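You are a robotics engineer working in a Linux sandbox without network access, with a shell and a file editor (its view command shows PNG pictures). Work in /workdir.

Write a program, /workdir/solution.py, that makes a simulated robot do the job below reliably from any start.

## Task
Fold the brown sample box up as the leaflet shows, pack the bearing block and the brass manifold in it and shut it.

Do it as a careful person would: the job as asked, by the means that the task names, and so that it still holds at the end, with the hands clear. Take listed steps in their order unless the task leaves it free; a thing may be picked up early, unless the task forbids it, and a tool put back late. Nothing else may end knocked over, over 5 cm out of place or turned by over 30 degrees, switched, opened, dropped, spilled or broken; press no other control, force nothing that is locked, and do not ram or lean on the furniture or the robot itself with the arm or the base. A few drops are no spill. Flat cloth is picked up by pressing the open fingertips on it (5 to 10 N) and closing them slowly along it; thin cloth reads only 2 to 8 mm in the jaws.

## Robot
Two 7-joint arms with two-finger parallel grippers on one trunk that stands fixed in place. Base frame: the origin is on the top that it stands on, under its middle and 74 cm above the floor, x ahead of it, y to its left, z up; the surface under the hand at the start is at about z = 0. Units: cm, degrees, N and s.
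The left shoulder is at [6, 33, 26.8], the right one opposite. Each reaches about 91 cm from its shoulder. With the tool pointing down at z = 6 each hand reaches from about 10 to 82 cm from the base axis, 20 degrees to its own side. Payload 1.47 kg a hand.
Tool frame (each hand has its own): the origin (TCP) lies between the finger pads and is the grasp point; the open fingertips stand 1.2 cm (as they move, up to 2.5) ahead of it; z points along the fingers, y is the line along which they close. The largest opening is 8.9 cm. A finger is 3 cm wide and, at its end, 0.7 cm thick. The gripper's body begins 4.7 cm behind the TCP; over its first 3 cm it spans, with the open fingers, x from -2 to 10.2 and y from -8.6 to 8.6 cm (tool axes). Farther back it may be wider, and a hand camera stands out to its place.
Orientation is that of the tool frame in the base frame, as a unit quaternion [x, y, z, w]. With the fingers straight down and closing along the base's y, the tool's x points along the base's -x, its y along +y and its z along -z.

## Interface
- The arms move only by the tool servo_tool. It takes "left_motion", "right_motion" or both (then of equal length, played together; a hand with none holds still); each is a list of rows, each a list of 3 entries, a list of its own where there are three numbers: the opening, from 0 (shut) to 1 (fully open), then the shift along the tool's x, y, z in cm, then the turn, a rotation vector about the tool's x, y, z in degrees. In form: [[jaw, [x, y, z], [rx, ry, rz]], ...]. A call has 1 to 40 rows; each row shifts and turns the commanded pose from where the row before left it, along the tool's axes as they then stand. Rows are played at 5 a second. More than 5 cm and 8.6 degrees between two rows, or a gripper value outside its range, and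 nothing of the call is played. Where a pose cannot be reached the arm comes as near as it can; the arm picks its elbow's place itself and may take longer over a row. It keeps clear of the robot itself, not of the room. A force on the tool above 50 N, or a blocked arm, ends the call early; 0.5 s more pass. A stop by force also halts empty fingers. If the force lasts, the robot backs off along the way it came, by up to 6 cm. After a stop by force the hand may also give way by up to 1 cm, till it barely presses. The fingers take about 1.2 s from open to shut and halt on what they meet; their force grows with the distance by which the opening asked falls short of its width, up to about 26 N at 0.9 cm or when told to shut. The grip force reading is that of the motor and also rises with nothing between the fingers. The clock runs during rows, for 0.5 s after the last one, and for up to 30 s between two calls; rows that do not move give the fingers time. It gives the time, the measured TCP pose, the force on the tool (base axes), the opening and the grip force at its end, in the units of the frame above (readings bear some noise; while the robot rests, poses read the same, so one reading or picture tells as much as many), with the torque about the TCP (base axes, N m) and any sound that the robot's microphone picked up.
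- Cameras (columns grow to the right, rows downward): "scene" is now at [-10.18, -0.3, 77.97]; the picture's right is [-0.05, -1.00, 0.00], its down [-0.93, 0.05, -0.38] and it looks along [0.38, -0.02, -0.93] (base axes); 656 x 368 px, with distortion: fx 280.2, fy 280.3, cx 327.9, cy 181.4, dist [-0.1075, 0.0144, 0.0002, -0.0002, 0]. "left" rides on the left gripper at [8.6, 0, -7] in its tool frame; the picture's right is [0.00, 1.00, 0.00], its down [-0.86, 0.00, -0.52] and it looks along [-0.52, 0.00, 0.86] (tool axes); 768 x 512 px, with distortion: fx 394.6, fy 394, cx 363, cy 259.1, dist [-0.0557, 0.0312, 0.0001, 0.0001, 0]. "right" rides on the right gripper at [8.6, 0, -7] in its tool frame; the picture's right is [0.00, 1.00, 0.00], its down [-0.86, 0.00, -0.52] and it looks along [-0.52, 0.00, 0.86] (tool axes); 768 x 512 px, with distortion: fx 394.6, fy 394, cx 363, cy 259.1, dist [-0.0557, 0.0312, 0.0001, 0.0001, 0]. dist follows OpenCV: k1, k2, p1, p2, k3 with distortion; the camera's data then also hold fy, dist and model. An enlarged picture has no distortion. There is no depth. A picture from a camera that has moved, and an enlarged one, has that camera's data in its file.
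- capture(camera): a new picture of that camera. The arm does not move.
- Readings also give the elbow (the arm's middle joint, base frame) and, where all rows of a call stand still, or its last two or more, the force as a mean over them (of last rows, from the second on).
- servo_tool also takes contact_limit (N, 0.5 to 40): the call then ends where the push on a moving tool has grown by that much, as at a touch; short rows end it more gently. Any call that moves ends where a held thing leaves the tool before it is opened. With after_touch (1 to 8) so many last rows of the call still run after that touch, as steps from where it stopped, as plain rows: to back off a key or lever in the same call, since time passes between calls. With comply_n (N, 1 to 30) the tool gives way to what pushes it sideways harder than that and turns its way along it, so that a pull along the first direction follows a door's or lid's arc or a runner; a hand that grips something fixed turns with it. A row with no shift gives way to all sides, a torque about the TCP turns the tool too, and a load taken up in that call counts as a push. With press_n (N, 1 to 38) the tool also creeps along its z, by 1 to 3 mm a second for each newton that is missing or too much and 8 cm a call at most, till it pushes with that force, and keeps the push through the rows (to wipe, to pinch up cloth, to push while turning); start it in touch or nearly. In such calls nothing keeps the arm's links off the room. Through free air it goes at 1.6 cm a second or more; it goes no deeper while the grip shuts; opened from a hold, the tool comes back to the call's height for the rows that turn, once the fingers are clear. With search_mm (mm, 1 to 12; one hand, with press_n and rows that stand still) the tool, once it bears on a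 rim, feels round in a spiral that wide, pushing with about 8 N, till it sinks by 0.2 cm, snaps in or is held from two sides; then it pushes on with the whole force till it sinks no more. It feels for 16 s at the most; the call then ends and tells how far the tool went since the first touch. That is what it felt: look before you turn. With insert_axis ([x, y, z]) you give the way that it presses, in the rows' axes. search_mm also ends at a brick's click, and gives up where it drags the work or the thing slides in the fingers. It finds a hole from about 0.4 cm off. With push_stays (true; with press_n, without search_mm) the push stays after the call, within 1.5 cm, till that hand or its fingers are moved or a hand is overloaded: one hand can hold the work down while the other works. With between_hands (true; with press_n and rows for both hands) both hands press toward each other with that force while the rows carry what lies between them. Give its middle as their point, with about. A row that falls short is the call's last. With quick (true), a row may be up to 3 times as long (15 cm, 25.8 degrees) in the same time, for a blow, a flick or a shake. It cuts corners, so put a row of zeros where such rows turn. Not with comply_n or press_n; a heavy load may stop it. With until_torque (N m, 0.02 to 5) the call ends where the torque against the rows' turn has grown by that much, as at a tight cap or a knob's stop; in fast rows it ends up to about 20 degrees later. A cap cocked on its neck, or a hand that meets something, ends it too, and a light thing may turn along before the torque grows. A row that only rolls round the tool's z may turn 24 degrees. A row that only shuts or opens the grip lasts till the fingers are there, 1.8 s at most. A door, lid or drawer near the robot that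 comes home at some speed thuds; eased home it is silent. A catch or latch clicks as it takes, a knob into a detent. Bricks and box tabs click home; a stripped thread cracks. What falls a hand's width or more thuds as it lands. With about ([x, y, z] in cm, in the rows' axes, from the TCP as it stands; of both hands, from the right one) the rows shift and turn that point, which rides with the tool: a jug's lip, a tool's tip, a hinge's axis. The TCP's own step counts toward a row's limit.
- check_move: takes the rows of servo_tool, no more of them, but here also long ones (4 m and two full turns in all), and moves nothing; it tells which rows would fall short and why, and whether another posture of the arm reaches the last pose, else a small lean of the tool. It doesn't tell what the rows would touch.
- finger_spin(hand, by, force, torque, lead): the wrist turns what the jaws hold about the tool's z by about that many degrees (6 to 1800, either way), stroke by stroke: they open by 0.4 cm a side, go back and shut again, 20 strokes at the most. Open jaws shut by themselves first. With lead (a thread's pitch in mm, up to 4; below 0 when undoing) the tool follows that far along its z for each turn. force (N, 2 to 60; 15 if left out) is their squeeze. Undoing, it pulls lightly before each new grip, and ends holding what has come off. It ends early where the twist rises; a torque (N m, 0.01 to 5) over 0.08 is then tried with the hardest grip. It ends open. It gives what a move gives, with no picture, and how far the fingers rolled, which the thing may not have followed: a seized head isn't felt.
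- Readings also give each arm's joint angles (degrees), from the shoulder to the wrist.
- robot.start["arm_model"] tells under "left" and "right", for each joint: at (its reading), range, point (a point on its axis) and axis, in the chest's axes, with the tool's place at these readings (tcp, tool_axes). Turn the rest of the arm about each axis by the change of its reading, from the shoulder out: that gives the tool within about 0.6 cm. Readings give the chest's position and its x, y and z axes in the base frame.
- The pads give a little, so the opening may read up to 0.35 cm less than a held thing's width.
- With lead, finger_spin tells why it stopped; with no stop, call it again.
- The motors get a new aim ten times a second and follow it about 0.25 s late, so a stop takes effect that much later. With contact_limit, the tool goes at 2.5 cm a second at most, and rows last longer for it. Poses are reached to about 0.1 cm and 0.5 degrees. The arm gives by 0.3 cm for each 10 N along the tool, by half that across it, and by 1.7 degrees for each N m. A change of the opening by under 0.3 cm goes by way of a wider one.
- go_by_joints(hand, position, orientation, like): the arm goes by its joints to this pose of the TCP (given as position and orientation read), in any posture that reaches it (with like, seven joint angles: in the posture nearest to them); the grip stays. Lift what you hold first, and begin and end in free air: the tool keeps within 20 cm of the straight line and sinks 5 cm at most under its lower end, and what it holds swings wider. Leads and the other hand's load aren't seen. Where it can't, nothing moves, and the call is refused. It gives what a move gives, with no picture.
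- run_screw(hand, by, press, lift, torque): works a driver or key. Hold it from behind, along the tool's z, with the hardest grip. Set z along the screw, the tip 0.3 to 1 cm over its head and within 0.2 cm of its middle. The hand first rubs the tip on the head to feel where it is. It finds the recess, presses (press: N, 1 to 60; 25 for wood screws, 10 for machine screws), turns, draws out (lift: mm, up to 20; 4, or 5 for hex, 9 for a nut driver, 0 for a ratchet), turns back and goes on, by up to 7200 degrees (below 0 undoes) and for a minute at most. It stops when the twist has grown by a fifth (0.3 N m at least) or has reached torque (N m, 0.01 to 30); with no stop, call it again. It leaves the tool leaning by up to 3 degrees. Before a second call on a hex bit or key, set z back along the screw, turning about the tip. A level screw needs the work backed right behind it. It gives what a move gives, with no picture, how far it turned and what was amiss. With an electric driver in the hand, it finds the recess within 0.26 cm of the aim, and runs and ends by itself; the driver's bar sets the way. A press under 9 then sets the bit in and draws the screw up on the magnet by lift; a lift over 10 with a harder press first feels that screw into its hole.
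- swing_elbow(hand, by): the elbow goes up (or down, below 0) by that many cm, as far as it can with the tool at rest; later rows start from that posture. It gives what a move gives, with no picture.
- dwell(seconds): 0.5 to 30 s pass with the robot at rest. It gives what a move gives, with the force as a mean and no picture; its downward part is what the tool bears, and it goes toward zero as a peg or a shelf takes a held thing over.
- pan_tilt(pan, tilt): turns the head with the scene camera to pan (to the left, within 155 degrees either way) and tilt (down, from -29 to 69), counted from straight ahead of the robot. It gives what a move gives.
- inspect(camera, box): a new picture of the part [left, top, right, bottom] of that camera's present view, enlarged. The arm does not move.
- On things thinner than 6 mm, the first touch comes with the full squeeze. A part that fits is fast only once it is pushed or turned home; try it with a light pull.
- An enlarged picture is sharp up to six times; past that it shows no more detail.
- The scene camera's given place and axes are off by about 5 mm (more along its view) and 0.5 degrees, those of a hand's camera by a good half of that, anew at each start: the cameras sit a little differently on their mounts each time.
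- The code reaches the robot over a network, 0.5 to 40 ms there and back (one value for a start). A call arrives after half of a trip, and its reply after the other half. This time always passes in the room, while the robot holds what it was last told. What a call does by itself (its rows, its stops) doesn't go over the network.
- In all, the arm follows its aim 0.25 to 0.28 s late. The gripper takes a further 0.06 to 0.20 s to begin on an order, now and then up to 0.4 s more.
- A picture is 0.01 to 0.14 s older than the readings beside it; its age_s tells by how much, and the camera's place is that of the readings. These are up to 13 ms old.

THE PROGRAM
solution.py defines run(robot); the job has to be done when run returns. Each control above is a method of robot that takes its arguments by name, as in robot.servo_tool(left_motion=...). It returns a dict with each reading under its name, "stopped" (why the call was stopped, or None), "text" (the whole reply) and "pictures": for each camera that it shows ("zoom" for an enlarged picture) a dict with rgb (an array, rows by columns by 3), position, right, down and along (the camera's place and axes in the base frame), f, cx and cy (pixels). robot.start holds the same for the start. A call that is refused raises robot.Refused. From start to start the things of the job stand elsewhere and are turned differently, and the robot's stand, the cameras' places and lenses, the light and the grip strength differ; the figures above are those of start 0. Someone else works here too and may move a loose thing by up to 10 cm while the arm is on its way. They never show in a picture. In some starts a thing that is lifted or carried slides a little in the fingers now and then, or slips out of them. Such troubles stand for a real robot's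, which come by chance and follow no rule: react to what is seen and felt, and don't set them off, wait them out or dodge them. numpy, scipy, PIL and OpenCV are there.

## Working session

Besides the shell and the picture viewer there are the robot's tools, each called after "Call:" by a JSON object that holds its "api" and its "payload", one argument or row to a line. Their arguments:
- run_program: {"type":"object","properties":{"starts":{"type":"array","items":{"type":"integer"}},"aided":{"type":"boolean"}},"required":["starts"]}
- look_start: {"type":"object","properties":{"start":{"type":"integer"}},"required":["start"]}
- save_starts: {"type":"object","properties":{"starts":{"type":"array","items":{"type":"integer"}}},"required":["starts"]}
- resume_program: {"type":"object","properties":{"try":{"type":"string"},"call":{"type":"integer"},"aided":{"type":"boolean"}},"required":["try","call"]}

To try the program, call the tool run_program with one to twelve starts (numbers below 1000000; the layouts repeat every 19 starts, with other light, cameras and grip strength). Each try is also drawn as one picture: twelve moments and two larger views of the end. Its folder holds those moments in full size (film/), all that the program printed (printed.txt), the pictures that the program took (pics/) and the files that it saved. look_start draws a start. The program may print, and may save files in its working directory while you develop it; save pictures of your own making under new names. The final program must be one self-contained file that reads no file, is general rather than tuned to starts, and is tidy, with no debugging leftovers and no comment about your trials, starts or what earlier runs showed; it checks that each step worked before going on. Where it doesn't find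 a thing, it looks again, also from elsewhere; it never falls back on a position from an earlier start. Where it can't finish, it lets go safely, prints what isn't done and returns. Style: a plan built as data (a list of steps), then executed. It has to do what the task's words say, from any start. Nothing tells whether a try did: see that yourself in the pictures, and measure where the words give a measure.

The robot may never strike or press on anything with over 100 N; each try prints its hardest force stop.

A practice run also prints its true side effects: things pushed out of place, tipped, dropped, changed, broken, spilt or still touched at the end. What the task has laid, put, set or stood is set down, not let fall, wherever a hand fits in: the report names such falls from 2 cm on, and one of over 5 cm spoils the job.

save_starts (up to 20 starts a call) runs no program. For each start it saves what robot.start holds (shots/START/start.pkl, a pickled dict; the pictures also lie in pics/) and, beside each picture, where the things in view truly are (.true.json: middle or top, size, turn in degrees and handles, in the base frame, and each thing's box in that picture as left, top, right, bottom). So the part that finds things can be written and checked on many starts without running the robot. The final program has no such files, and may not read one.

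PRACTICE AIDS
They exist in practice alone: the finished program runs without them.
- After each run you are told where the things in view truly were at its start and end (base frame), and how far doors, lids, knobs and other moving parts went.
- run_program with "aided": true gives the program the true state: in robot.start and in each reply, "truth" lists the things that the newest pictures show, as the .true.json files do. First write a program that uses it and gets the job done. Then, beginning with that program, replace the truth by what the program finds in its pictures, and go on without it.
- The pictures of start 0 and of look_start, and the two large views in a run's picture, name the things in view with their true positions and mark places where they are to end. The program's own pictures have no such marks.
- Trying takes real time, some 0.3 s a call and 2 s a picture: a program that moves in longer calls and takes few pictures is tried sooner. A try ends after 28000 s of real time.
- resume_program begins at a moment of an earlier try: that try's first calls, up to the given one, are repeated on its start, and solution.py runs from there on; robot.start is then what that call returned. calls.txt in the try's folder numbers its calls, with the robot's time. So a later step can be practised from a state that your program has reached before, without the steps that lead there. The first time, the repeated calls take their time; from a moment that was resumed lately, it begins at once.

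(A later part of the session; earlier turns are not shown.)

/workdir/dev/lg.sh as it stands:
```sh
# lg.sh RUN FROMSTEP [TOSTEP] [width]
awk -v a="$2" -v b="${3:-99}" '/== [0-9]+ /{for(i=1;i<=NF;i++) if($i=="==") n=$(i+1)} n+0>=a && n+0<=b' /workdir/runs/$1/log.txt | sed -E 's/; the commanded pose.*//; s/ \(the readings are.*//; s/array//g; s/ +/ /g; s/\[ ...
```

```bash
cd /workdir; cat src/f_fold.py; cat src/z_dev.py
```

```text
# ---------------------------------------------------------------- folding

Station = namedtuple('Station', 'x y room')     # where the box lies for a step, and the room it needs before the leaflet
NEAR_SIDE, FAR_SIDE, FRONT = (Station(27, -2.5, room) for room in (14.3, 16.5, 13.1))
LID = Station(26, -16, 15.3)

Hold = namedtuple('Hold', 'side y lean')        # which hand holds the box down, where, and leaning how far to the lid
RIGHT_HOLD, LEFT_HOLD, LID_HOLD = Hold(-1, -5, -18), Hold(1, 5.5, 28), Hold(-1, 19, -15)
HOLDING_FORCE = 30

# Card springs back, so each panel is bent past its angle and kept there for some seconds.
Crease = namedtuple('Crease', 'station hold hinge out length camera aside lap bend seconds rest least')
CREASES = {
    'near wall': Crease(NEAR_SIDE, RIGHT_HOLD, (-8.65, -0.5), 180, 5.25, -90, -2, 1.6, 144.5, 6, 86, 78),
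    'far wall': Crease(FAR_SIDE, RIGHT_HOLD, (8.65, -0.5), 0, 5.25, 90, 2, 1.6, 144.5, 6, 86, 78),
    'far wing': Crease(LID, LID_HOLD, (8.2, 23.5), 0, 4.45, 90, 0, 1.3, 153, 6, 92, 86),
    'near wing': Crease(LID, LID_HOLD, (-8.2, 23.5), 180, 4.45, -90, 0, 1.3, 153, 6, 92, 86),
    'flap': Crease(LID, LID_HOLD, (0, 28.9), 90, 4.5, -90, 0, 1.3, 95, 1, 52, 38)}
WALL = 5.55                                     # from the hinge at a front or back wall's foot to that at its top


def forward(angle):
    """In the box's plane of y and z, the direction of a front panel that is raised by this angle."""
    return np.array([-cosd(angle), sind(angle)])


def backward(angle):
    return np.array([cosd(angle), sind(angle)])


def on_lid(back, lid, along):
    """The y and z of a point on the outside of the lid."""
    slope = back + lid
    return (8.15, CARD / 2) + WALL * backward(back) + along * backward(slope) + CARD / 2 * backward(slope - 90)


class Folder:
    """Folds and shuts the box. Mostly one hand holds it down while the other works, and looks from its own end."""

    def __init__(self, rig, table, mover):
        self.rig, self.table, self.mover, self.box = rig, table, mover, table.box
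        self.hold = None
        self.unsure = ()

    def hand(self, side):
        return self.rig.left if side > 0 else self.rig.right

    def angle(self, hinge):
        return self.box.angles.get(hinge, 0)

    def look(self, expected=()):
        """Has the free hands wait beside the box and look at it. The hinges being worked on may be at any angle."""
        box = self.box
        box.angles.update(expected)
        hands = [hand for hand in self.rig.hands if not self.hold or self.hold.side != hand.side]
        for hand in sorted(hands, key=lambda hand: -hand.side * hand.aim.p[1]):
            hand.travel(box.place.tool((0, 4 + 26 * hand.side, 25), down(90 * hand.side), opening=0), 22)
        views = self.table.views(*(hand.name for hand in hands))
        standing = [name for name in ('far wall', 'near wall', 'front', 'bottom', 'back') if self.angle(name)]
        for _ in range(2):
            for hinge in self.unsure:
                guess_hinge(box, views, hinge)
            found = self.table.follow(box, views, sorted({*standing, *self.unsure}))
        if not found:
            raise Trouble('lost sight of the box')

    def get_ready(self, station, hold, *hinges):
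        """Has the box lie at the station and be held as told, for work on these hinges. Returns the working hand."""
        box, self.unsure = self.box, hinges
        place = self.table.place_of(station) if station else box.place
        slack = (2, 8) if self.angle('bottom') else (1, 3.5)
        if hold != self.hold or not box.place.near(place, *slack):
            self.release()
        if not self.hold:
            self.look()
            if station and not box.place.near(place, *slack):
                self.mover.drag_box(place)
                self.look()
        if hold:
            self.hold_down(hold)
            return self.hand(-hold.side)
        return self.rig.right

    def hold_down(self, hold):
        hand, spot = self.hand(hold.side), np.array([0, hold.y, CARD + FINGER_END * abs(sind(hold.lean))])
        if self.hold:
            hand.bear_down(HOLDING_FORCE)
            return
        touch = self.box.place.tool(spot, down(0, hold.lean, 90), opening=0)
        hand.move(raised(backed(touch, 10), 22), backed(touch, 8), backed(touch, 1), touch, rest=1)
        self.hold = hold
        hand.shift(-0.5 * Z, rest=3)
        hand.bear_down(HOLDING_FORCE)
        show(hand, 'holds', self.box.place)  #D
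        self.look()
        if np.linalg.norm(self.box.place.local(hand.at(TIP)) - spot) > 1.2:
            raise Trouble('the box is not held where it should be')

    def release(self):
        if self.hold:
            hand, self.hold = self.hand(self.hold.side), None
            hand.move(backed(hand.pose, 0.4), step=0.5)
            hand.move(backed(hand.aim, 10))

    def lift_edge(self, hand, hinge, length, camera, angle):
        """Presses a finger's pad on a flat panel's edge and takes that up by friction, so that it stays off the table."""
        R = down(camera, 6)

        def pad_at(out, z):
            return hinge.tool((out, 0, z), R, pad_end(R, X, 4), 4)

        def push():
            return hand.force @ hinge.axes[:, 0]

        hand.move(pad_at(length + 0.8, 12), pad_at(length + 0.8, 3))
        for _ in range(3):
            hand.move(pad_at(length + 0.8, 0.5), *(pad_at(length + gap, 0.04) for gap in (0.7, 0.1, -0.45)), rest=3)
            show(hand, 'touch', hinge)  #D
            pressed = length - 0.45 - min(0.8, 0.062 * (12 - push()))
            hand.move(pad_at(pressed, 0.04), rest=2)
            hand.move(*(pad_at(pressed - (length - 0.7) * (1 - cosd(a)), 0.04 + (length - 0.28) * sind(a))
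                        for a in between(0, angle, 11)), rest=3)
            show(hand, 'lifted', hinge)  #D
            held = push() > 2
            hand.move(pad_at(length + 0.9, (length - 0.28) * sind(angle)))
            if held:
                hand.move(pad_at(length + 0.9, 12))
                return
        raise Trouble('the edge did not come up')

    def bend(self, hand, hinge, crease, start):
        """Pushes a raised panel over with the pad of the outer finger, and lets it come back slowly."""
        length, radius = crease.length, crease.length - crease.lap

        def pad_at(out, z, lean=6):
            R = down(crease.camera, lean)
            return hinge.tool((out, 0, z), R, pad_end(R, X, 4), 4)

        def by_edge(a, gap=0.0):
            return pad_at(length * cosd(a) + gap, CARD / 2 + length * sind(a) - crease.lap)

        def by_face(a):
            out, z = radius * backward(a) + CARD / 2 * backward(a - 90)
            return pad_at(out, z + CARD / 2, 6 + max(0, a - 130) / 2)

        def reached():
            out, _, z = hinge.local(hand.at(pad_end(down(crease.camera), X, 4)))
            return azimuth((out, z - CARD / 2))

        start = np.clip(start - 12, 22, 80)
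        hand.move(raised(by_edge(start, 1.2), 14), by_edge(start, 1.2))
        aim = crease.bend + 2
        hand.move(*map(by_edge, np.arange(start, 90, 6)), *map(by_face, np.linspace(90, aim, 9)), rest=3)
        for _ in range(4):
            if reached() > crease.bend - 1.5:
                break
            aim += min(8, 1.3 * (crease.bend - 0.5 - reached()))
            hand.move(by_face(aim), rest=3)
        show(hand, 'bent %.1f' % reached(), hinge)  #D
        self.rig.call('dwell', seconds=crease.seconds)
        hand.move(*map(by_face, between(aim, crease.rest - 17, 8)), rest=1)
        hand.move(raised(hand.aim, 12))

    def fold(self, name):
        """Folds up a side wall, a wing of the lid or its flap."""
        crease = CREASES[name]
        hand = self.get_ready(crease.station, crease.hold, name)
        if self.angle(name) < 14:
            self.lift_edge(hand, self.box.place.moved(*crease.hinge, crease.out), crease.length, crease.camera, 50)
            self.look({name: 19})
            if self.angle(name) < 5:
                raise Trouble(f'the {name} still lies flat')
            self.get_ready(crease.station, crease.hold, name)
        self.bend(hand, self.box.place.moved(*crease.hinge, crease.out).moved(0, crease.aside), crease, self.angle(name))
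        self.look({name: crease.rest})
        if self.angle(name) < crease.least:
            raise Trouble(f'the {name} stands at only {self.angle(name):.0f} degrees')

    def fold_ear(self, side, end):
        """Sweeps an ear inward with the shut fingers, low down so that its wall is not pushed over."""
        name = f'{side} {end} ear'
        s, e = (1 if side == 'far' else -1), (1 if end == 'back' else -1)
        camera, lean = (75, 19) if side == 'far' else (15, 10)
        hand = self.get_ready(FAR_SIDE if side == 'far' else FRONT, RIGHT_HOLD if end == 'back' else LEFT_HOLD, name)

        def behind(a, z, gap=0.0):
            R = down(e * camera, np.interp(a, (40, 90, 140), (lean, 0, -8)), 90 - 90 * s)
            along, push = np.array([-s * sind(a), e * cosd(a), 0]), np.array([-s * cosd(a), -e * sind(a), 0])
            fingers = np.abs(push @ R[:, :2]) @ (1.5, np.interp(a, (40, 90, 140), (0.75, 1.2, 0.8)))
            return self.box.place.tool((8.8 * s, 7.85 * e, z) + 4 * along - (fingers + CARD / 2 + gap) * push, R, opening=0)

        hand.move(behind(-20, 12, 0.7), behind(-20, 4, 0.7), behind(-20, 0.9, 0.7))
        hand.move(*(behind(a, np.interp(a, (40, 90), (0.9, 1.6))) for a in np.linspace(-20, 150, 28)), rest=2)
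        show(hand, 'ear', self.box.place)  #D
        self.rig.call('dwell', seconds=5)
        hand.move(*(behind(a, 1.6) for a in between(150, 95, 5)), behind(95, 1.6, 1), behind(95, 12, 1))
        self.look({name: 88})
        if self.angle(name) < 60:
            raise Trouble(f'the {name} still stands out')

    def straighten(self, side, hold):
        """Nudges a side wall upright again after its ears are in."""
        name, s = f'{side} wall', 1 if side == 'far' else -1
        hand = self.get_ready(FAR_SIDE if side == 'far' else FRONT, hold, name)

        def beside(x, z):
            return self.box.place.tool((s * (x + 1.2), 4 * hand.side, z), down(90 * hand.side), opening=0)

        hand.move(beside(11.5, 12), beside(11.5, 2.2), beside(10.2, 2.2), beside(8.7, 2.2), rest=4)
        hand.move(beside(10.5, 2.2), beside(10.5, 12))
        self.look({name: 86})
        if self.angle(name) < 82:
            raise Trouble(f'the {name} leans out at {self.angle(name):.0f} degrees')

    def raise_front(self):
        """Takes up the end of the inner wall, and by that the front wall."""
        hand, reach, lap = self.get_ready(FRONT, LEFT_HOLD, 'front'), 10.7, 1.2
        if self.angle('front') < 10:
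            self.lift_edge(hand, self.box.place.moved(0, -14.05, -90), 5.55, 90, 45)
            self.look({'strip': 5, 'inner': 8})
            self.get_ready(FRONT, LEFT_HOLD, 'front')
        hinge, R = self.box.place.moved(0, -8.15, -90), down(90, 10)

        def by_edge(a, gap=0.0):
            return hinge.tool((reach * cosd(a) + gap, 0, max(0.1, 0.1 + reach * sind(a) - lap)), R, pad_end(R, X, 4), 4)

        start = np.clip(self.angle('front'), 5, 60)
        hand.move(raised(by_edge(start, 1.8), 15), raised(by_edge(start, 1.8), 5), by_edge(start, 1.6), by_edge(start), rest=2)
        hand.move(*(by_edge(a, -0.15) for a in between(start, 102, 24)), rest=2)
        show(hand, 'front', hinge)  #D
        self.rig.call('dwell', seconds=4)
        hand.move(*(by_edge(a, 0.5) for a in between(102, 40, 6)), raised(by_edge(40, 0.5), 15))
        self.look({'front': 46, 'strip': 9, 'inner': 10})
        if self.angle('front') < 32:
            raise Trouble('the front wall did not stay up')

    def curl_inner_wall(self):
        """Pushes the inner wall over the ears and down into the box, which leaves it hooked."""
        hand, R = self.get_ready(FRONT, LEFT_HOLD, 'front', 'inner'), down(0, 5, -90)

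        def tip_at(y, z):
            return self.box.place.tool((0, y, z), R, opening=0)

        def behind(front, inner, along):
            strip = front + np.clip(inner - front - 25, (inner - front) / 2, 95)
            y, z = (-8.15, CARD / 2) + WALL * forward(front) + 0.7 * forward(strip) + along * forward(inner) + CARD / 2 * forward(inner - 90)
            return tip_at(y + FINGER_END * np.clip((inner - 180) / 15, -1, 1), z)

        keys = [(50, 68, 4.4), (68, 95, 4.4), (74, 120, 4.4), (77, 140, 4.3), (80, 160, 4.1), (84, 180, 4.0),
                (88, 200, 4.0), (89, 220, 4.2), (89, 243, 4.3)]
        if self.angle('strip') + self.angle('inner') < 70:
            hand.move(tip_at(-18, 13), tip_at(-17, 8), *(behind(*key) for key in through(keys, 7)), rest=2)
            show(hand, 'curled', self.box.place)  #D
            self.rig.call('dwell', seconds=5)
            hand.move(behind(89, 225, 4.3), behind(89, 210, 4.3), behind(88, 195, 4.5), tip_at(-2, 8), tip_at(-5, 13))
            self.look({'front': 52, 'strip': 57, 'inner': 30})
        if self.angle('strip') + self.angle('inner') < 65:
            self.box.angles['strip'] = self.box.angles['inner'] = (self.angle('strip') + self.angle('inner')) / 2
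            raise Trouble('the inner wall did not stay hooked')

    def lock_inner_wall(self):
        """Pinches the inner wall against the front wall and presses its tabs into their slots."""
        hand, box = self.get_ready(FRONT, LEFT_HOLD, 'front', 'inner'), self.box

        def jaws(y, z, opening, lean=0, squeeze=0.0):
            R = down(0, lean, -90)
            return box.place.tool((0, y, z), R, pad_end(R, -Y, opening), opening - squeeze)

        if self.angle('front') < 75:
            self.rig.heard = ''
            hand.move(jaws(-13.5, 13, 8.6, 7), jaws(-13.5, 4, 8.6, 7))
            hand.move(*(jaws(-8.3 - 5.6 * cosd(a), z, opening, 7) for a, z, opening in np.linspace((45, 4, 8.6), (89, 4.7, 7), 9)), rest=2)
            hand.move(jaws(-8.35, 4.7, 6, 7), jaws(-8.35, 4.7, 5.5, 7, 0.7), rest=3)
            for z, opening, lean in ((3.7, 5.45, 6), (2.7, 5.2, 5), (1.8, 4.6, 4), (1, 3.8, 3), (0.45, 2.8, 2), (0.45, 2, 0), (1, 1.4, 0)):
                hand.move(jaws(-8.35, z, opening, lean, 0.5), step=0.3, rest=2)
                show(hand, 'roll', box.place)  #D
                if hand.width > opening + 1.8:
                    raise Trouble('the inner wall is wedged')
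        else:
            hand.move(jaws(-9.2, 13, 4), jaws(-9.2, 1.6, 4))
        hand.move(jaws(-8.35, 1.6, 1, 0, 1), step=0.3, rest=4)
        if hand.width > 1.4:
            raise Trouble('the inner wall does not lie against the front wall')
        hand.shift(-0.8 * Z, step=0.25, rest=2)
        show(hand, 'pinch', box.place)  #D
        hand.shift(0.4 * Z, step=0.25)
        hand.grip(3)
        hand.move(raised(hand.aim, 10.5))
        hand.grip(0)
        for x in (0, 3, -3):
            above, touch, pressed = (box.place.tool((x, -7.7, z), down(0), opening=0) for z in (8, 6.2, 5.1))
            hand.move(above, touch)
            hand.move(pressed, step=0.15, rest=8)
            show(hand, 'press', box.place)  #D
            hand.move(above, step=1)
            if self.rig.heard.count('click') >= 2:
                break
        self.look({'front': 89.5, 'strip': 86, 'inner': 93})
        if self.angle('front') < 82 or self.rig.heard.count('click') < 2:
            raise Trouble('the tabs have not clicked home')

    def tip_tray(self, angles, seconds=0.0):
        """Pinches the far wall and turns the tray about the back wall's foot through these angles."""
        hand = self.rig.right

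        def pinch(angle, opening=None):
            tilt = turn(X, -angle)
            return self.box.place.tool((0, 8.15, CARD / 2) + tilt @ (8.65, -6.65, 1.85), tilt @ down(90, 37, -90), opening=opening)

        start = self.angle('bottom')
        self.mover.make_room_for(hand)
        hand.move(self.box.place.tool((6, -14, 24), down(0), opening=3), backed(pinch(start), 12), backed(pinch(start), 6))
        hand.move(pinch(start), step=2)
        hand.grip(0)
        show(hand, 'tray', self.box.place)  #D
        if not 0.1 < hand.width < 1:
            raise Trouble('the side wall is not in the fingers')
        for angle in angles:
            hand.move(*map(pinch, between(start, angle, int(abs(angle - start) / 5.5) + 1)), rest=1 + int(5 * seconds), carrying=True)
            start, seconds = angle, 0
        hand.grip(3)
        hand.move(backed(hand.aim, 10), self.box.place.tool((6, -6, 24), down(0)))

    def fold_back(self):
        """Creases the back wall by standing the tray on it. The box is left lying on its back wall and lid."""
        self.get_ready(LID, None, 'bottom')
        self.tip_tray((88, 48), seconds=2)
        self.look({'bottom': 31})
        if self.angle('bottom') < 20:
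            raise Trouble('the back wall has not kept its crease')

    def set_upright(self):
        """Lays the box on its bottom again."""
        self.get_ready(None, None, 'bottom', 'back')
        if self.angle('bottom') > 5:
            self.tip_tray((0,))
            self.look({'back': self.angle('back') + self.angle('bottom'), 'bottom': 0})
        if self.angle('bottom') > 5:
            raise Trouble('the box does not lie on its bottom')
        self.box.angles['bottom'] = 0

    def shut(self):
        """The left hand swings the lid over and steadies it; the right stops the box, tucks the flap in and presses."""
        self.get_ready(None, None, 'back', 'lid')
        rig, left, right = self.rig, self.rig.left, self.rig.right

        def tip_at(yz, lean, side):
            R = down(0, lean, 90)
            return self.box.place.tool((1, *yz), R, TIP + side * FINGER_END * Y * np.sign(R[1, 1]), 0)

        def swinging(back, lid, along, lap, lean):
            return tip_at(on_lid(back, lid, along) - (0, lap), lean, -1)

        def spread(yz, lean, opening):
            R = down(0, lean, 90)
            return self.box.place.tool((1, *yz), R, pad_end(R, -Y, opening), opening)

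        def cupping(gap):
            point = on_lid(90, 90 - gap, 7.95)
            span = (8.35, 4.3) - point
            return spread(point, -azimuth(span), min(OPEN, np.linalg.norm(span)))

        def tucking(flap, lap):
            return tip_at(on_lid(88, 68, 15.1) + 4.5 * backward(156 + flap) + (0.2, -lap - 0.15), -20, 1)

        if not self.is_shut():
            right.move(tip_at((-12, 14), -50, 1), tip_at((-10, 3.8), -50, 1), tip_at((-8.35, 3.8), -50, 1))
            keys = [(min(30, self.angle('back')), 0, 15.2, 1, 24), (50, 6, 15.2, 1.6, 30), (62, 11, 15.2, 2.2, 35), (72, 16, 11.5, 0, 35),
                    (85, 25, 8, 0, 30), (90, 38, 6.3, 0, 25), (90, 52, 6.6, 0, 25), (90, 65, 7, 0, 22)]
            end = on_lid(*keys[0][:3])
            left.move(tip_at(end + (4, 9), 24, -1), tip_at(end + (2, -1), 24, -1), swinging(*keys[0]))
            left.move(*(swinging(*key) for key in through(keys[:-1], 6)), rest=1)
            rig.play({left: [swinging(*key) for key in through(keys[-2:], 6)], right: [tip_at((-10.5, 3.8), -50, 1)]}, rest=1)
            for hand in rig.hands: show(hand, 'swung', self.box.place)  #D
            point = on_lid(*keys[-1][:3])
            left.move(*(spread(point, 20, opening) for opening in between(0, OPEN, 15)), rest=3)
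            left.move(spread(point, 30, OPEN), cupping(24), step=1, swivel=4)
            right.move(tip_at((-13, 4.8), -45, 1), tip_at((-12.5, 9), -25, 1), tucking(35, 1.2))
            self.table.views('right', 'left')  #D
            right.move(*(tucking(*key) for key in through([(35, 1.2), (104, 0.7)], 12)), rest=2)
            for hand in rig.hands: show(hand, 'tucked', self.box.place)  #D
            self.table.views('right', 'left')  #D
            rig.play({left: [cupping(gap) for gap in between(24, 12, 8)], right: [tip_at((-6.4, 6.8), -25, 1)]}, rest=2)
            for hand in rig.hands: show(hand, 'lowered', self.box.place)  #D
            right.move(tip_at((-9, 7), -25, 1), step=0.6)
            self.table.views('right', 'left')  #D
            right.move(tip_at((-9, 11), -25, 1), tip_at((-5.5, 11), -20, -1), tip_at((-5.5, 9), -20, -1))
            right.move(tip_at((-5.5, 5.7), -20, -1), step=0.4, rest=6)
            for hand in rig.hands: show(hand, 'pressed', self.box.place)  #D
            left.shift(self.box.place.axes @ Y, step=0.5)
            left.shift(self.box.place.axes @ (0, 8, 14))
            right.shift(2 * Z, step=0.5)
            self.look({'back': 88, 'lid': 92, 'flap': 88})
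        if not self.is_shut():
            raise Trouble('the lid has not stayed shut')

    def is_shut(self):
        return self.angle('back') > 80 and self.angle('back') + self.angle('lid') > 172




# ---- development only
import pickle, base64, traceback, zlib, io, time as _time
np.set_printoptions(precision=2, suppress=True, linewidth=200)
_LOG = open('log.txt', 'w')
DEV = dict(calls=0, time=0.0, k=0, old={}, truth={}, stop=99, resume=None, t0=_time.time())
NAMES = {'box right side': 'far wall', 'box left side': 'near wall', 'box right back ear': 'far back ear', 'box left back ear': 'near back ear', 'box right front ear': 'far front ear', 'box left front ear': 'near front ear', 'box front wall': 'front', 'box wall top': 'strip', 'box inner wall': 'inner', 'box back wall': 'back', 'box lid': 'lid', 'box lid flap': 'flap', 'box right lid wing': 'far wing', 'box left lid wing': 'near wing'}
def _ab(n): return {'far wing': 'fg', 'near wing': 'ng', 'flap': 'fl', 'bottom': 'bo'}.get(n) or ''.join(w[0] for w in n.split())
_print = print
def log(*a): _print('%5.0f' % DEV['time'], *a, file=_LOG, flush=True)
def note(r):
    DEV['time'] = r.get('time', DEV['time'])
    extra = [l for l in r['text'].split('\n') if l and 'as far as the arm can: row 1\n' not in l + '\n' and not l.startswith(('time', 'left_', 'right_', 'chest', 'head', 'left joints', 'right joints', 'stops so far'))]
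    if extra: log('   >>', ' | '.join(extra)[:240])
class Counting:
    def __init__(s, robot): s.r = robot; s.start = DEV['resume']['start'] if DEV['resume'] else robot.start; s.Refused = robot.Refused
    def __getattr__(s, name):
        def f(**kw):
            DEV['calls'] += 1
            return getattr(s.r, name)(**kw)
        return f
def keep(reply, camera):
    DEV['k'] += 1
    pic = reply['pictures'][camera]; T = {t['name'].replace('brown sample ', ''): t for t in reply.get('truth') or []}
    cv2.imwrite('p%02d.png' % DEV['k'], pic['rgb'][:, :, ::-1])
    pickle.dump(dict({k: v for k, v in pic.items() if k != 'rgb'}, truth=T, camera=camera), open('p%02d.pkl' % DEV['k'], 'wb'))
    DEV['truth'].update(T); old = DEV['old']
    ch = {NAMES[k]: t['now'] for k, t in T.items() if k in NAMES and abs(t['now'] - old.get(NAMES[k], 0)) > 1.5}
    old.update(ch)
    if ch: log('  [%d%s]' % (DEV['k'], camera[0]), ' '.join('%s=%.0f' % (_ab(k), v) for k, v in ch.items()))
def told(thing, share=None):
    T = DEV['truth']; t = T.get({'manifold': 'brass manifold'}.get(thing.name, thing.name)); e = ''; p = thing.place
    if t:
        true = Place(*t['centre'][:2], t['yaw'] + (90 if thing.name == 'leaflet' else 0))
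        if thing.name == 'box' and t['centre'][2] > 1 and 'box lid' in T: true = Place(*T['box lid']['centre'][:2], t['yaw']).moved(0, -21.15)
        e = 'err %.2f %.2f %.1f' % (p.x - true.x, p.y - true.y, wrap(p.yaw - true.yaw, thing.shape.period))
    old = DEV.setdefault('seen', {}); ch = {n: a for n, a in thing.angles.items() if thing.name == 'box' and abs(a - old.get(n, 0)) > 1.5}; old.update(ch)
    line = '%s (%.1f %.1f %.1f) %s %s' % (thing.name, *p, e, ' '.join('%s=%.0f' % (_ab(n), a) for n, a in ch.items()))
    log('  <%d>' % DEV['k'], line, '' if share is None else 'sh %.2f' % share)
def show(hand, tag='', frame=None):
    f = frame or BASE; p, R, _ = hand.pose
    log('  ', tag, hand.name[0], 'tip', f.local(p + R @ TIP), 'err', (p - hand.aim.p) @ f.axes, 'F', (hand.force @ f.axes).round().astype(int), 'w', hand.width, hand.reading('joint angles').round().astype(int))
def _slim(r): return {k: v for k, v in r.items() if k not in ('pictures', 'truth')}
def skipped(job, number, step):
    table, rig, S = job.table, job.rig, DEV['resume']
    if S:
        if number < S['number']: return True
        for t, (place, home, angles) in zip(table.things, S['things']): t.place, t.home, t.angles = place and Place(*place), home and Place(*home), angles
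        for n, (tint, mount) in S['cameras'].items(): table.cameras[n].tint, table.cameras[n].mount = tint, mount
        for h, a in zip(rig.hands, S['aims']): h.aim = Pose(*a); h.astray = False
        table.bare = S['bare']; job.hold = S['hold'] and Hold(*S['hold']); job.set_aside = [table.things[i] for i in S['aside']]
        rig.readings = S['readings']; rig.heard = S['heard']; DEV.update(S['dev'], resume=None)
    if number >= DEV['stop']: return True
    log('== %d %s  call %d  real %.0f' % (number, step.name, DEV['calls'], _time.time() - DEV['t0']))
    pickle.dump(dict(number=number, start=_slim(rig.robot.start), readings=_slim(rig.readings), heard=rig.heard, bare=table.bare, hold=job.hold and tuple(job.hold),
                     things=[(t.place and tuple(t.place), t.home and tuple(t.home), t.angles) for t in table.things], aims=[tuple(h.aim) for h in rig.hands],
                     cameras={n: (c.tint, c.mount) for n, c in table.cameras.items()}, aside=[table.things.index(t) for t in job.set_aside],
                     dev={k: DEV[k] for k in ('calls', 'time', 'k', 'old')}), open('state%02d.pkl' % number, 'wb'))
_run = run
def run(robot):
    try: _run(Counting(robot))
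    except Exception: log(traceback.format_exc()); raise
    log('END call %d real %.0f' % (DEV['calls'], _time.time() - DEV['t0']))
if 'dry' not in __import__('os').getcwd(): print = lambda *a: log('PRINT', str(a[0])[:100]) if not str(a[0]).startswith('Trying') else None
```

```bash
cd /workdir; sh dev/lg.sh 062_start6 2 3 170 | head -90
```

```text
 48 == 2 clear the work area call 34 real 54
 56 <8> stapler (20.1 -14.7 31.8) err -0.10 -0.24 -0.2 sh 1.00
 56 carry stapler left [68. 40. 77.43] lift 7 11 z [0. 0. -1.]
 73 set l tip [68.07 39.97 0.13] err [0.07 -0.03 -0.] F [0 1 -2] w 3.8 [-148 -62 123 84 55 65 42]
 76 <9> stapler (68.3 39.9 77.4) err 0.18 -0.16 0.4 sh 1.00
 79 elbow l tip [67.89 40.19 34.49] err [-0.11 0.19 -0.06] F [0 0 0] w 5.97 [-174 -52 120 23 48 114 60]
 80 by joints left [-174. -52. 120. 23. 48. 114. 60.] [53. 26. 0. 63. 19. 85. -72.]
 87 <10> bearing block (36.5 -20.5 55.5) err -0.15 0.36 0.5 sh 1.00
 87 carry bearing block left [26. -34. 100.19] lift 7 4 z [0.06 -0.34 -0.94]
 97 >> stopped in row 9 (left hand): the held thing left the tool
 97 TROUBLE what was held slipped from the fingers
 97 l tip [37.82 -51.54 2.22] err [0. 0. 0.] F [0 0 0] w 0.38 [83 46 -12 88 22 28 -22]
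 97 r tip [45.61 -55.12 43.56] err [0. 0. 0.] F [-1 0 0] w 0.01 [-24 -62 -5 133 10 80 -27]
 100 == 3 lay the blank out call 56 real 112
 100 drag [('left', (0, 25, 0), ([0., 0., -1.])), ('right', (0, -4, 0), ([0., 0., -1.]))] [26.17 9.84 -13.6]
 109 by joints right [-24. -62. -5. 133. 10. 80. -27.] [74. 36. 0. 43. -0. 101. 92.]
 114 <13> box (24.4 29.4 -35.4) err -0.28 -0.35 0.6 sh 0.81
 117 pressed l tip [39.01 49.71 0.26] err [0.14 -0.03 0.31] F [-5 0 12] w 0.0 [78 -22 -110 147 -41 32 -15]
 117 pressed r tip [22.16 26.14 0.27] err [0.06 0.04 0.32] F [0 -2 6] w 0.01 [73 42 2 92 -1 46 93]
 128 dragged l tip [31. 31.08 0.27] err [0.27 0.04 0.32] F [1 3 9] w 0.0 [47 -20 -54 171 -39 26 38]
 128 dragged r tip [25.81 2.54 0.27] err [0.01 0.07 0.32] F [0 1 7] w 0.01 [58 11 3 142 -1 26 54]
 130 <16> box (24.6 13.3 -20.6) err -0.20 -0.45 0.4 sh 0.22
 130 drag [('left', (0, 25, 0), ([0., 0., -1.])), ('right', (0, -4, 0), ([0., 0., -1.]))] [27. -2.5 -0.]
 134 <19> box (24.5 13.4 -20.6) err -0.31 -0.28 0.4 sh 0.79
 137 pressed l tip [33.39 36.84 0.23] err [0.09 0.02 0.28] F [-4 0 11] w 0.0 [58 -26 -78 164 -52 33 18]
 137 pressed r tip [23.13 9.75 0.26] err [0.05 0.08 0.31] F [-2 -3 7] w 0.01 [60 19 8 131 -5 31 83]
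 143 >> stopped in row 27 (right hand): F changed by as much as was asked
 143 dragged l tip [28.71 26.48 0.26] err [0. 0. 0.] F [-1 -2 6] w 0.0 [60 -26 -59 173 -48 30 53]
 143 dragged r tip [25.93 -2.43 0.28] err [0. 0. 0.] F [0 -2 4] w 0.01 [48 5 9 151 -2 24 53]
 145 <22> box (25.7 4.9 -11.1) err -0.29 -0.38 0.9 sh 0.15
 145 drag [('left', (0, 25, 0), ([0., 0., -1.])), ('right', (0, -4, 0), ([0., 0., -1.]))] [27. -2.5 0.]
 151 <25> box (25.7 5.0 -11.3) err -0.27 -0.25 0.7 sh 0.79
 154 pressed l tip [30.7 29.58 0.25] err [0.1 0.01 0.3] F [-2 2 8] w 0.0 [60 -26 -67 170 -51 32 37]
 154 pressed r tip [25.04 1.13 0.27] err [0.08 -0. 0.32] F [1 0 3] w 0.01 [47 9 13 146 -5 25 70]
 159 dragged l tip [26.6 21.26 0.25] err [0.23 0.09 0.3] F [2 6 13] w 0.0 [69 -23 -53 173 -43 28 66]
 159 dragged r tip [27.29 -7.76 0.26] err [-0.07 0.07 0.31] F [-1 2 8] w 0.01 [39 0 11 158 0 22 42]
 161 <28> box (26.8 -1.7 -2.3) err -0.31 -0.28 0.7 sh 0.80
 161 drag [('left', (0, 25, 0), ([0., 0., -1.])), ('right', (0, -4, 0), ([0., 0., -1.]))] [27. -2.5 0.]
 164 pressed l tip [27.76 23.38 0.25] err [-0.05 0.08 0.3] F [-2 4 8] w 0.0 [70 -27 -61 172 -50 31 56]
 164 pressed r tip [26.6 -5.71 0.27] err [-0.03 -0.03 0.32] F [-3 -2 9] w 0.01 [37 2 15 155 -1 23 55]
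 166 dragged l tip [27.24 22.34 0.25] err [0.37 -0.01 0.3] F [3 4 10] w 0.0 [71 -26 -59 173 -48 30 60]
 166 dragged r tip [27.03 -6.5 0.3] err [-0.03 0.13 0.35] F [-1 1 4] w 0.01 [36 1 15 156 0 22 50]
 168 <31> box (27.0 -2.3 -1.4) err -0.25 -0.30 0.6 sh 0.80
 170 elbow l tip [27.17 22.14 19.54] err [0.31 -0.21 -0.01] F [0 0 0] w 0.0 [43 -50 -13 157 -11 73 39]
 183 <37> box (26.9 -2.2 -1.5) err -0.28 -0.21 0.5 sh 0.79
 183 TROUBLE the blank does not look as it should
 183 l tip [-0.15 23.65 21.9] err [0.04 -0.03 -0.1] F [0 0 0] w 0.0 [22 -48 4 153 3 75 113]
 183 r tip [-0.17 -16.24 22.06] err [-0.04 0.08 0.06] F [0 1 0] w 0.01 [7 -50 22 151 17 77 109]
 183 drag [('left', (0, 25, 0), ([0., 0., -1.])), ('right', (0, -4, 0), ([0., 0., -1.]))] [27. -2.5 -0.]
 190 <40> box (27.2 -1.9 -1.6) err 0.02 0.10 0.4 sh 0.78
 193 pressed l tip [27.99 23.02 0.25] err [0.07 -0.06 0.3] F [-2 -1 9] w 0.0 [44 -18 -26 175 -20 22 36]
 193 pressed r tip [27.02 -5.77 0.27] err [-0.09 0.12 0.32] F [-2 -2 9] w 0.01 [25 2 27 155 -3 23 55]
 195 dragged l tip [27.12 22.33 0.27] err [0.27 -0.05 0.32] F [2 2 7] w 0.0 [44 -19 -24 176 -19 23 40]
 195 dragged r tip [27.02 -6.24 0.26] err [0.03 0.36 0.31] F [-1 3 6] w 0.01 [24 2 27 156 -2 22 52]
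 197 <43> box (27.1 -2.3 -0.5) err 0.02 0.14 0.5 sh 0.78
 210 <49> box (27.0 -2.3 -0.5) err -0.06 0.08 0.5 sh 0.81
 210 TROUBLE the blank does not look as it should
 210 l tip [0.11 23.98 22.02] err [0.02 -0.07 0.02] F [-1 -1 1] w 0.0 [24 -49 3 153 3 76 115]
 210 r tip [0.1 -15.85 21.95] err [0.04 0.08 -0.05] F [0 0 -1] w 0.01 [-1 -51 27 150 22 79 103]
 210 PRINT Not done: lay the blank out; fold up the near side wall; fold up the far side wall; fold in the far 
 210 END call 144 real 336
```

```bash
cd /workdir; sh dev/lg.sh 062_start13 3 3 170 | head -60
```

```text
 118 == 3 lay the blank out call 73 real 133
 118 drag [('left', (0, 11, 0), ([0., 0., -1.])), ('right', (0, -12, 0), ([-0.2, -0. , -1.]))] [26.29 -2.46 0.46]
 126 elbow l tip [33.31 41.58 15.63] err [0.01 -0.01 -0.07] F [-1 0 0] w 5.69 [-75 -23 50 138 19 79 175]
 128 by joints left [-97. -38. 51. 108. 23. 116. 162.] [74. -43. -3. 129. -2. 93. 76.]
 133 <16> box (15.7 -2.4 7.3) err 0.08 0.06 0.3 sh 0.85
 137 pressed l tip [14.27 8.47 0.26] err [-0.02 -0. 0.31] F [-1 4 9] w 0.0 [70 -13 2 172 1 21 74]
 137 pressed r tip [17.13 -14.38 0.54] err [-0.07 -0.03 0.45] F [-6 -5 19] w 0.0 [3 -25 59 168 45 44 16]
 138 >> stopped in row 4 (right hand): F changed by as much as was asked
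 138 dragged l tip [15.17 8.41 0.27] err [0. 0. 0.] F [-1 0 5] w 0.0 [69 -12 1 171 1 21 72]
 138 dragged r tip [17.84 -14.3 0.58] err [0. 0. 0.] F [-2 0 4] w 0.0 [0 -23 59 167 43 44 16]
 140 <19> box (16.5 -2.4 7.3) err 0.02 0.05 0.3 sh 0.00
 140 drag [('left', (0, 11, 0), ([0., 0., -1.])), ('right', (0, -12, 0), ([-0.2, -0. , -1.]))] [26.65 -2.5 0.24]
 143 pressed l tip [15.15 8.54 0.25] err [0.04 0.07 0.3] F [-3 7 20] w 0.0 [66 -12 4 171 2 22 72]
 143 pressed r tip [18.21 -14.37 0.52] err [0.15 -0. 0.43] F [-3 -8 19] w 0.0 [0 -23 58 167 43 43 15]
 144 >> stopped in row 5 (left hand): F changed by as much as was asked
 144 dragged l tip [16.4 8.4 0.3] err [0. 0. 0.] F [-1 1 2] w 0.0 [65 -11 2 170 1 22 69]
 144 dragged r tip [19.21 -14.35 0.58] err [0. 0. 0.] F [1 -1 5] w 0.0 [-2 -21 58 166 41 42 15]
 146 <22> box (17.8 -2.4 6.8) err 0.04 0.12 -0.2 sh 0.00
 146 drag [('left', (0, 11, 0), ([0., 0., -1.])), ('right', (0, -12, 0), ([0., 0., -1.]))] [27. -2.5 -0.]
 150 pressed l tip [16.54 8.53 0.27] err [0.03 0. 0.32] F [-2 4 10] w 0.0 [64 -11 3 170 2 21 69]
 150 pressed r tip [19.16 -14.33 0.26] err [-0.1 -0.03 0.31] F [-2 -3 10] w 0.0 [28 -22 38 176 33 26 30]
 151 >> stopped in row 3 (left hand): F changed by as much as was asked
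 151 dragged l tip [17.02 8.54 0.28] err [0. 0. 0.] F [0 -1 1] w 0.0 [63 -11 3 170 2 21 68]
 151 dragged r tip [19.55 -14.29 0.29] err [0. 0. 0.] F [1 1 0] w 0.0 [27 -22 38 175 32 26 30]
 153 <25> box (18.4 -2.3 6.9) err -0.00 0.05 -0.1 sh 0.00
 153 drag [('left', (0, 11, 0), ([0., 0., -1.])), ('right', (0, -12, 0), ([0., 0., -1.]))] [27. -2.5 0.]
 156 pressed l tip [16.97 8.6 0.25] err [-0.1 0.03 0.3] F [-1 4 10] w 0.0 [61 -11 5 170 3 21 68]
 156 pressed r tip [19.79 -14.29 0.25] err [-0.04 -0.02 0.3] F [-3 -3 10] w 0.0 [26 -21 38 175 31 25 30]
 159 >> stopped in row 10 (left hand): F changed by as much as was asked
 159 dragged l tip [20.66 8.55 0.29] err [0. 0. 0.] F [0 1 2] w 0.0 [58 -8 2 166 1 22 59]
 159 dragged r tip [22.46 -14.39 0.29] err [0. 0. 0.] F [0 -1 2] w 0.0 [19 -17 37 172 26 24 30]
 160 <28> box (21.5 -2.4 5.4) err 0.06 0.12 0.4 sh 0.11
 160 drag [('left', (0, 11, 0), ([0., 0., -1.])), ('right', (0, -12, 0), ([0., 0., -1.]))] [27. -2.5 0.]
 164 pressed l tip [20.49 8.52 0.26] err [0.06 -0.05 0.31] F [-2 3 10] w 0.0 [56 -8 4 167 1 21 61]
 164 pressed r tip [22.56 -14.23 0.25] err [-0.02 0.09 0.3] F [-2 -4 10] w 0.0 [20 -17 36 172 26 23 29]
 167 >> stopped in row 14 (left hand): F changed by as much as was asked
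 167 dragged l tip [26.11 8.56 0.3] err [0. 0. 0.] F [0 1 2] w 0.0 [51 -2 -1 160 0 22 48]
 167 dragged r tip [26.3 -14.34 0.3] err [0. 0. 0.] F [0 0 2] w 0.0 [11 -11 36 168 18 22 32]
 169 <31> box (25.9 -2.6 2.7) err 0.02 0.12 0.7 sh 0.84
 169 drag [('left', (0, 21, 0), ([0., 0., -1.])), ('right', (0, -4, 0), ([0., 0., -1.]))] [27. -2.5 -0.]
 175 <34> box (25.9 -2.3 2.7) err 0.01 0.37 0.7 sh 0.81
 178 pressed l tip [24.93 18.67 0.25] err [0.01 0.02 0.3] F [-3 3 8] w 0.0 [41 -17 -5 176 -4 22 42]
 178 pressed r tip [26.09 -6.3 0.28] err [-0. 0.02 0.33] F [-4 -1 9] w 0.0 [7 1 46 157 -2 23 53]
 180 >> stopped in row 6 (right hand): F changed by as much as was asked
 180 dragged l tip [26.56 18.54 0.29] err [0. 0. 0.] F [-1 0 2] w 0.0 [41 -14 -7 173 -5 22 37]
 180 dragged r tip [26.86 -6.43 0.28] err [0. 0. 0.] F [0 -1 1] w 0.0 [7 2 44 156 -3 23 55]
 181 <37> box (26.9 -2.5 0.9) err 0.02 0.32 -0.1 sh 0.83
 197 <43> box (26.8 -2.7 0.9) err -0.13 0.06 -0.1 sh 0.82
 197 TROUBLE the blank does not look as it should
 197 l tip [-0.11 24.29 21.94] err [-0.01 0.04 -0.06] F [-1 0 0] w 0.0 [12 -52 13 154 11 78 109]
 197 r tip [0.02 -15.72 21.91] err [-0.03 0.04 -0.09] F [0 0 0] w 0.0 [-12 -56 34 150 28 82 94]
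 199 by joints left [11. -48. 10. 131. 8. 96. 109.] [15. -49. 3. 132. 2. 97. -72.]
 216 <49> box (26.9 -2.8 0.7) err 0.02 0.05 -0.3 sh 0.82
 216 TROUBLE the blank does not look as it should
 216 l tip [-0.01 24.01 21.95] err [-0.03 -0.02 -0.05] F [0 0 0] w 0.0 [-28 -69 38 151 35 92 80]
 216 r tip [-0.01 -15.98 21.99] err [-0.03 -0.03 -0.01] F [0 0 0] w 0.0 [-9 -55 32 150 26 81 96]
 216 PRINT Not done: lay the blank out; fold up the near side wall; fold up the far side wall; fold in the far 
 216 END call 163 real 317
```

```bash
cd /workdir; cat dev/tv5.py; ls runs/062_start13 | tr '\n' ' ' | cut -c1-600
```

```text
exec(open('/workdir/dev/vlib.py').read())
# usage: run state k... ; draws silhouette at truth/fitted
r=sys.argv[1]; S=pickle.load(open('runs/%s/state%02d.pkl'%(r,int(sys.argv[2])),'rb')); r='runs/'+r
cams={}
for n,(t,m) in S['cameras'].items(): cams[n]=Camera(n); cams[n].tint,cams[n].mount=t,m
V=[load('%s/p%02d.pkl'%(r,int(k)),cams) for k in sys.argv[3:]]; T={}
for v in V: T.update(v.truth)
B=Thing('box',BLANK,S['things'][2][2],Place(*S['things'][2][0]))
if 'box' in T and T['box']['centre'][2]<1: B.place=Place(*T['box']['centre'][:2],T['box']['yaw'])
print(fit(B,V,reaches=(1.2,.7,.4)),err(B,T,'box'),[(e.right,e.wrong) for e in (v.edges(B,.4) for v in V)])
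ims=[]
for v in V: ims+=[draw(v,[B]),cv2.cvtColor(np.uint8(127+127*v.scores['card']),cv2.COLOR_GRAY2BGR)]
sheet(ims,h=330)
calls.txt film film.png log.txt p01.pkl p01.png p02.pkl p02.png p03.pkl p03.png p04.pkl p04.png p05.pkl p05.png p06.pkl p06.png p07.pkl p07.png p08.pkl p08.png p09.pkl p09.png p10.pkl p10.png p11.pkl p11.png p12.pkl p12.png p13.pkl p13.png p14.pkl p14.png p15.pkl p15.png p16.pkl p16.png p17.pkl p17.png p18.pkl p18.png p19.pkl p19.png p20.pkl p20.png p21.pkl p21.png p22.pkl p22.png p23.pkl p23.png p24.pkl p24.png p25.pkl p25.png p26.pkl p26.png p27.pkl p27.png p28.pkl p28.png p29.pkl p29.png p30.pkl p30.png p31.pkl p31.png p32.pkl p32.png p33.pkl p33.png p34.pkl p34.png p35.pkl p35.png p36.pkl 
```

```bash
cd /workdir; cat dev/vlib.py; python dev/tv5.py 062_start13 3 38 39 40 41
```

```text
import pickle,glob,time,sys,os
exec(open('/workdir/src/a_geom.py').read()+open('/workdir/src/b_vision.py').read())
np.set_printoptions(precision=2,suppress=True,linewidth=200)
def load(f,cams):
    d=pickle.load(open(f,'rb'))
    if 'rgb' not in d: d['rgb']=cv2.imread(f[:-3]+'png')[...,::-1]
    name=d.get('camera') or ('scene' if d['rgb'].shape[1]==656 else 'hand')
    T=d['truth']
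    if isinstance(T,list): T={t['name'].replace('brown sample ',''):t for t in T}
    v=View(cams.setdefault(name,Camera(name)),d); v.rgb=np.ascontiguousarray(d['rgb'][...,::-1]); v.truth=T or {}
    return v
def truth(s):
    T={}
    for f in glob.glob('/workdir/shots/%d/pics/*.true.json'%(s%19)):
        import json
        T.update({t['name'].replace('brown sample ',''):t for t in json.load(open(f))['things']})
    return T
def draw(v,things,zoom=1):
    im=cv2.resize(v.rgb,None,fx=zoom,fy=zoom)
    for t in things:
        if t.place is None: continue
        m=cv2.resize(v.silhouette(t),None,fx=zoom,fy=zoom)>0.5
        c,_=cv2.findContours(np.uint8(m),cv2.RETR_LIST,cv2.CHAIN_APPROX_NONE); cv2.drawContours(im,c,-1,(255,0,255),1)
    return im
def sheet(ims,n=2,h=380):
    ims=[cv2.resize(i,(int(h*1.5),h),interpolation=cv2.INTER_AREA) for i in ims]
    while len(ims)%n: ims.append(ims[0]*0)
    cv2.imwrite('/workdir/v/a.png',np.vstack([np.hstack(ims[i:i+n]) for i in range(0,len(ims),n)]))
def err(t,T,key,dy=0):
    if key not in T or t.place is None: return 'n/a'
    c=T[key]['centre']; return '%5.2f %5.2f %5.1f'%(t.place.x-c[0],t.place.y-c[1],wrap(t.place.yaw-T[key].get('yaw',0)-dy,t.shape.period))
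0.824468085106383  0.01  0.23  -0.4 [(np.int64(60), np.int64(0)), (np.int64(50), np.int64(20)), (np.int64(111), np.int64(20)), (np.int64(80), np.int64(50))]
```

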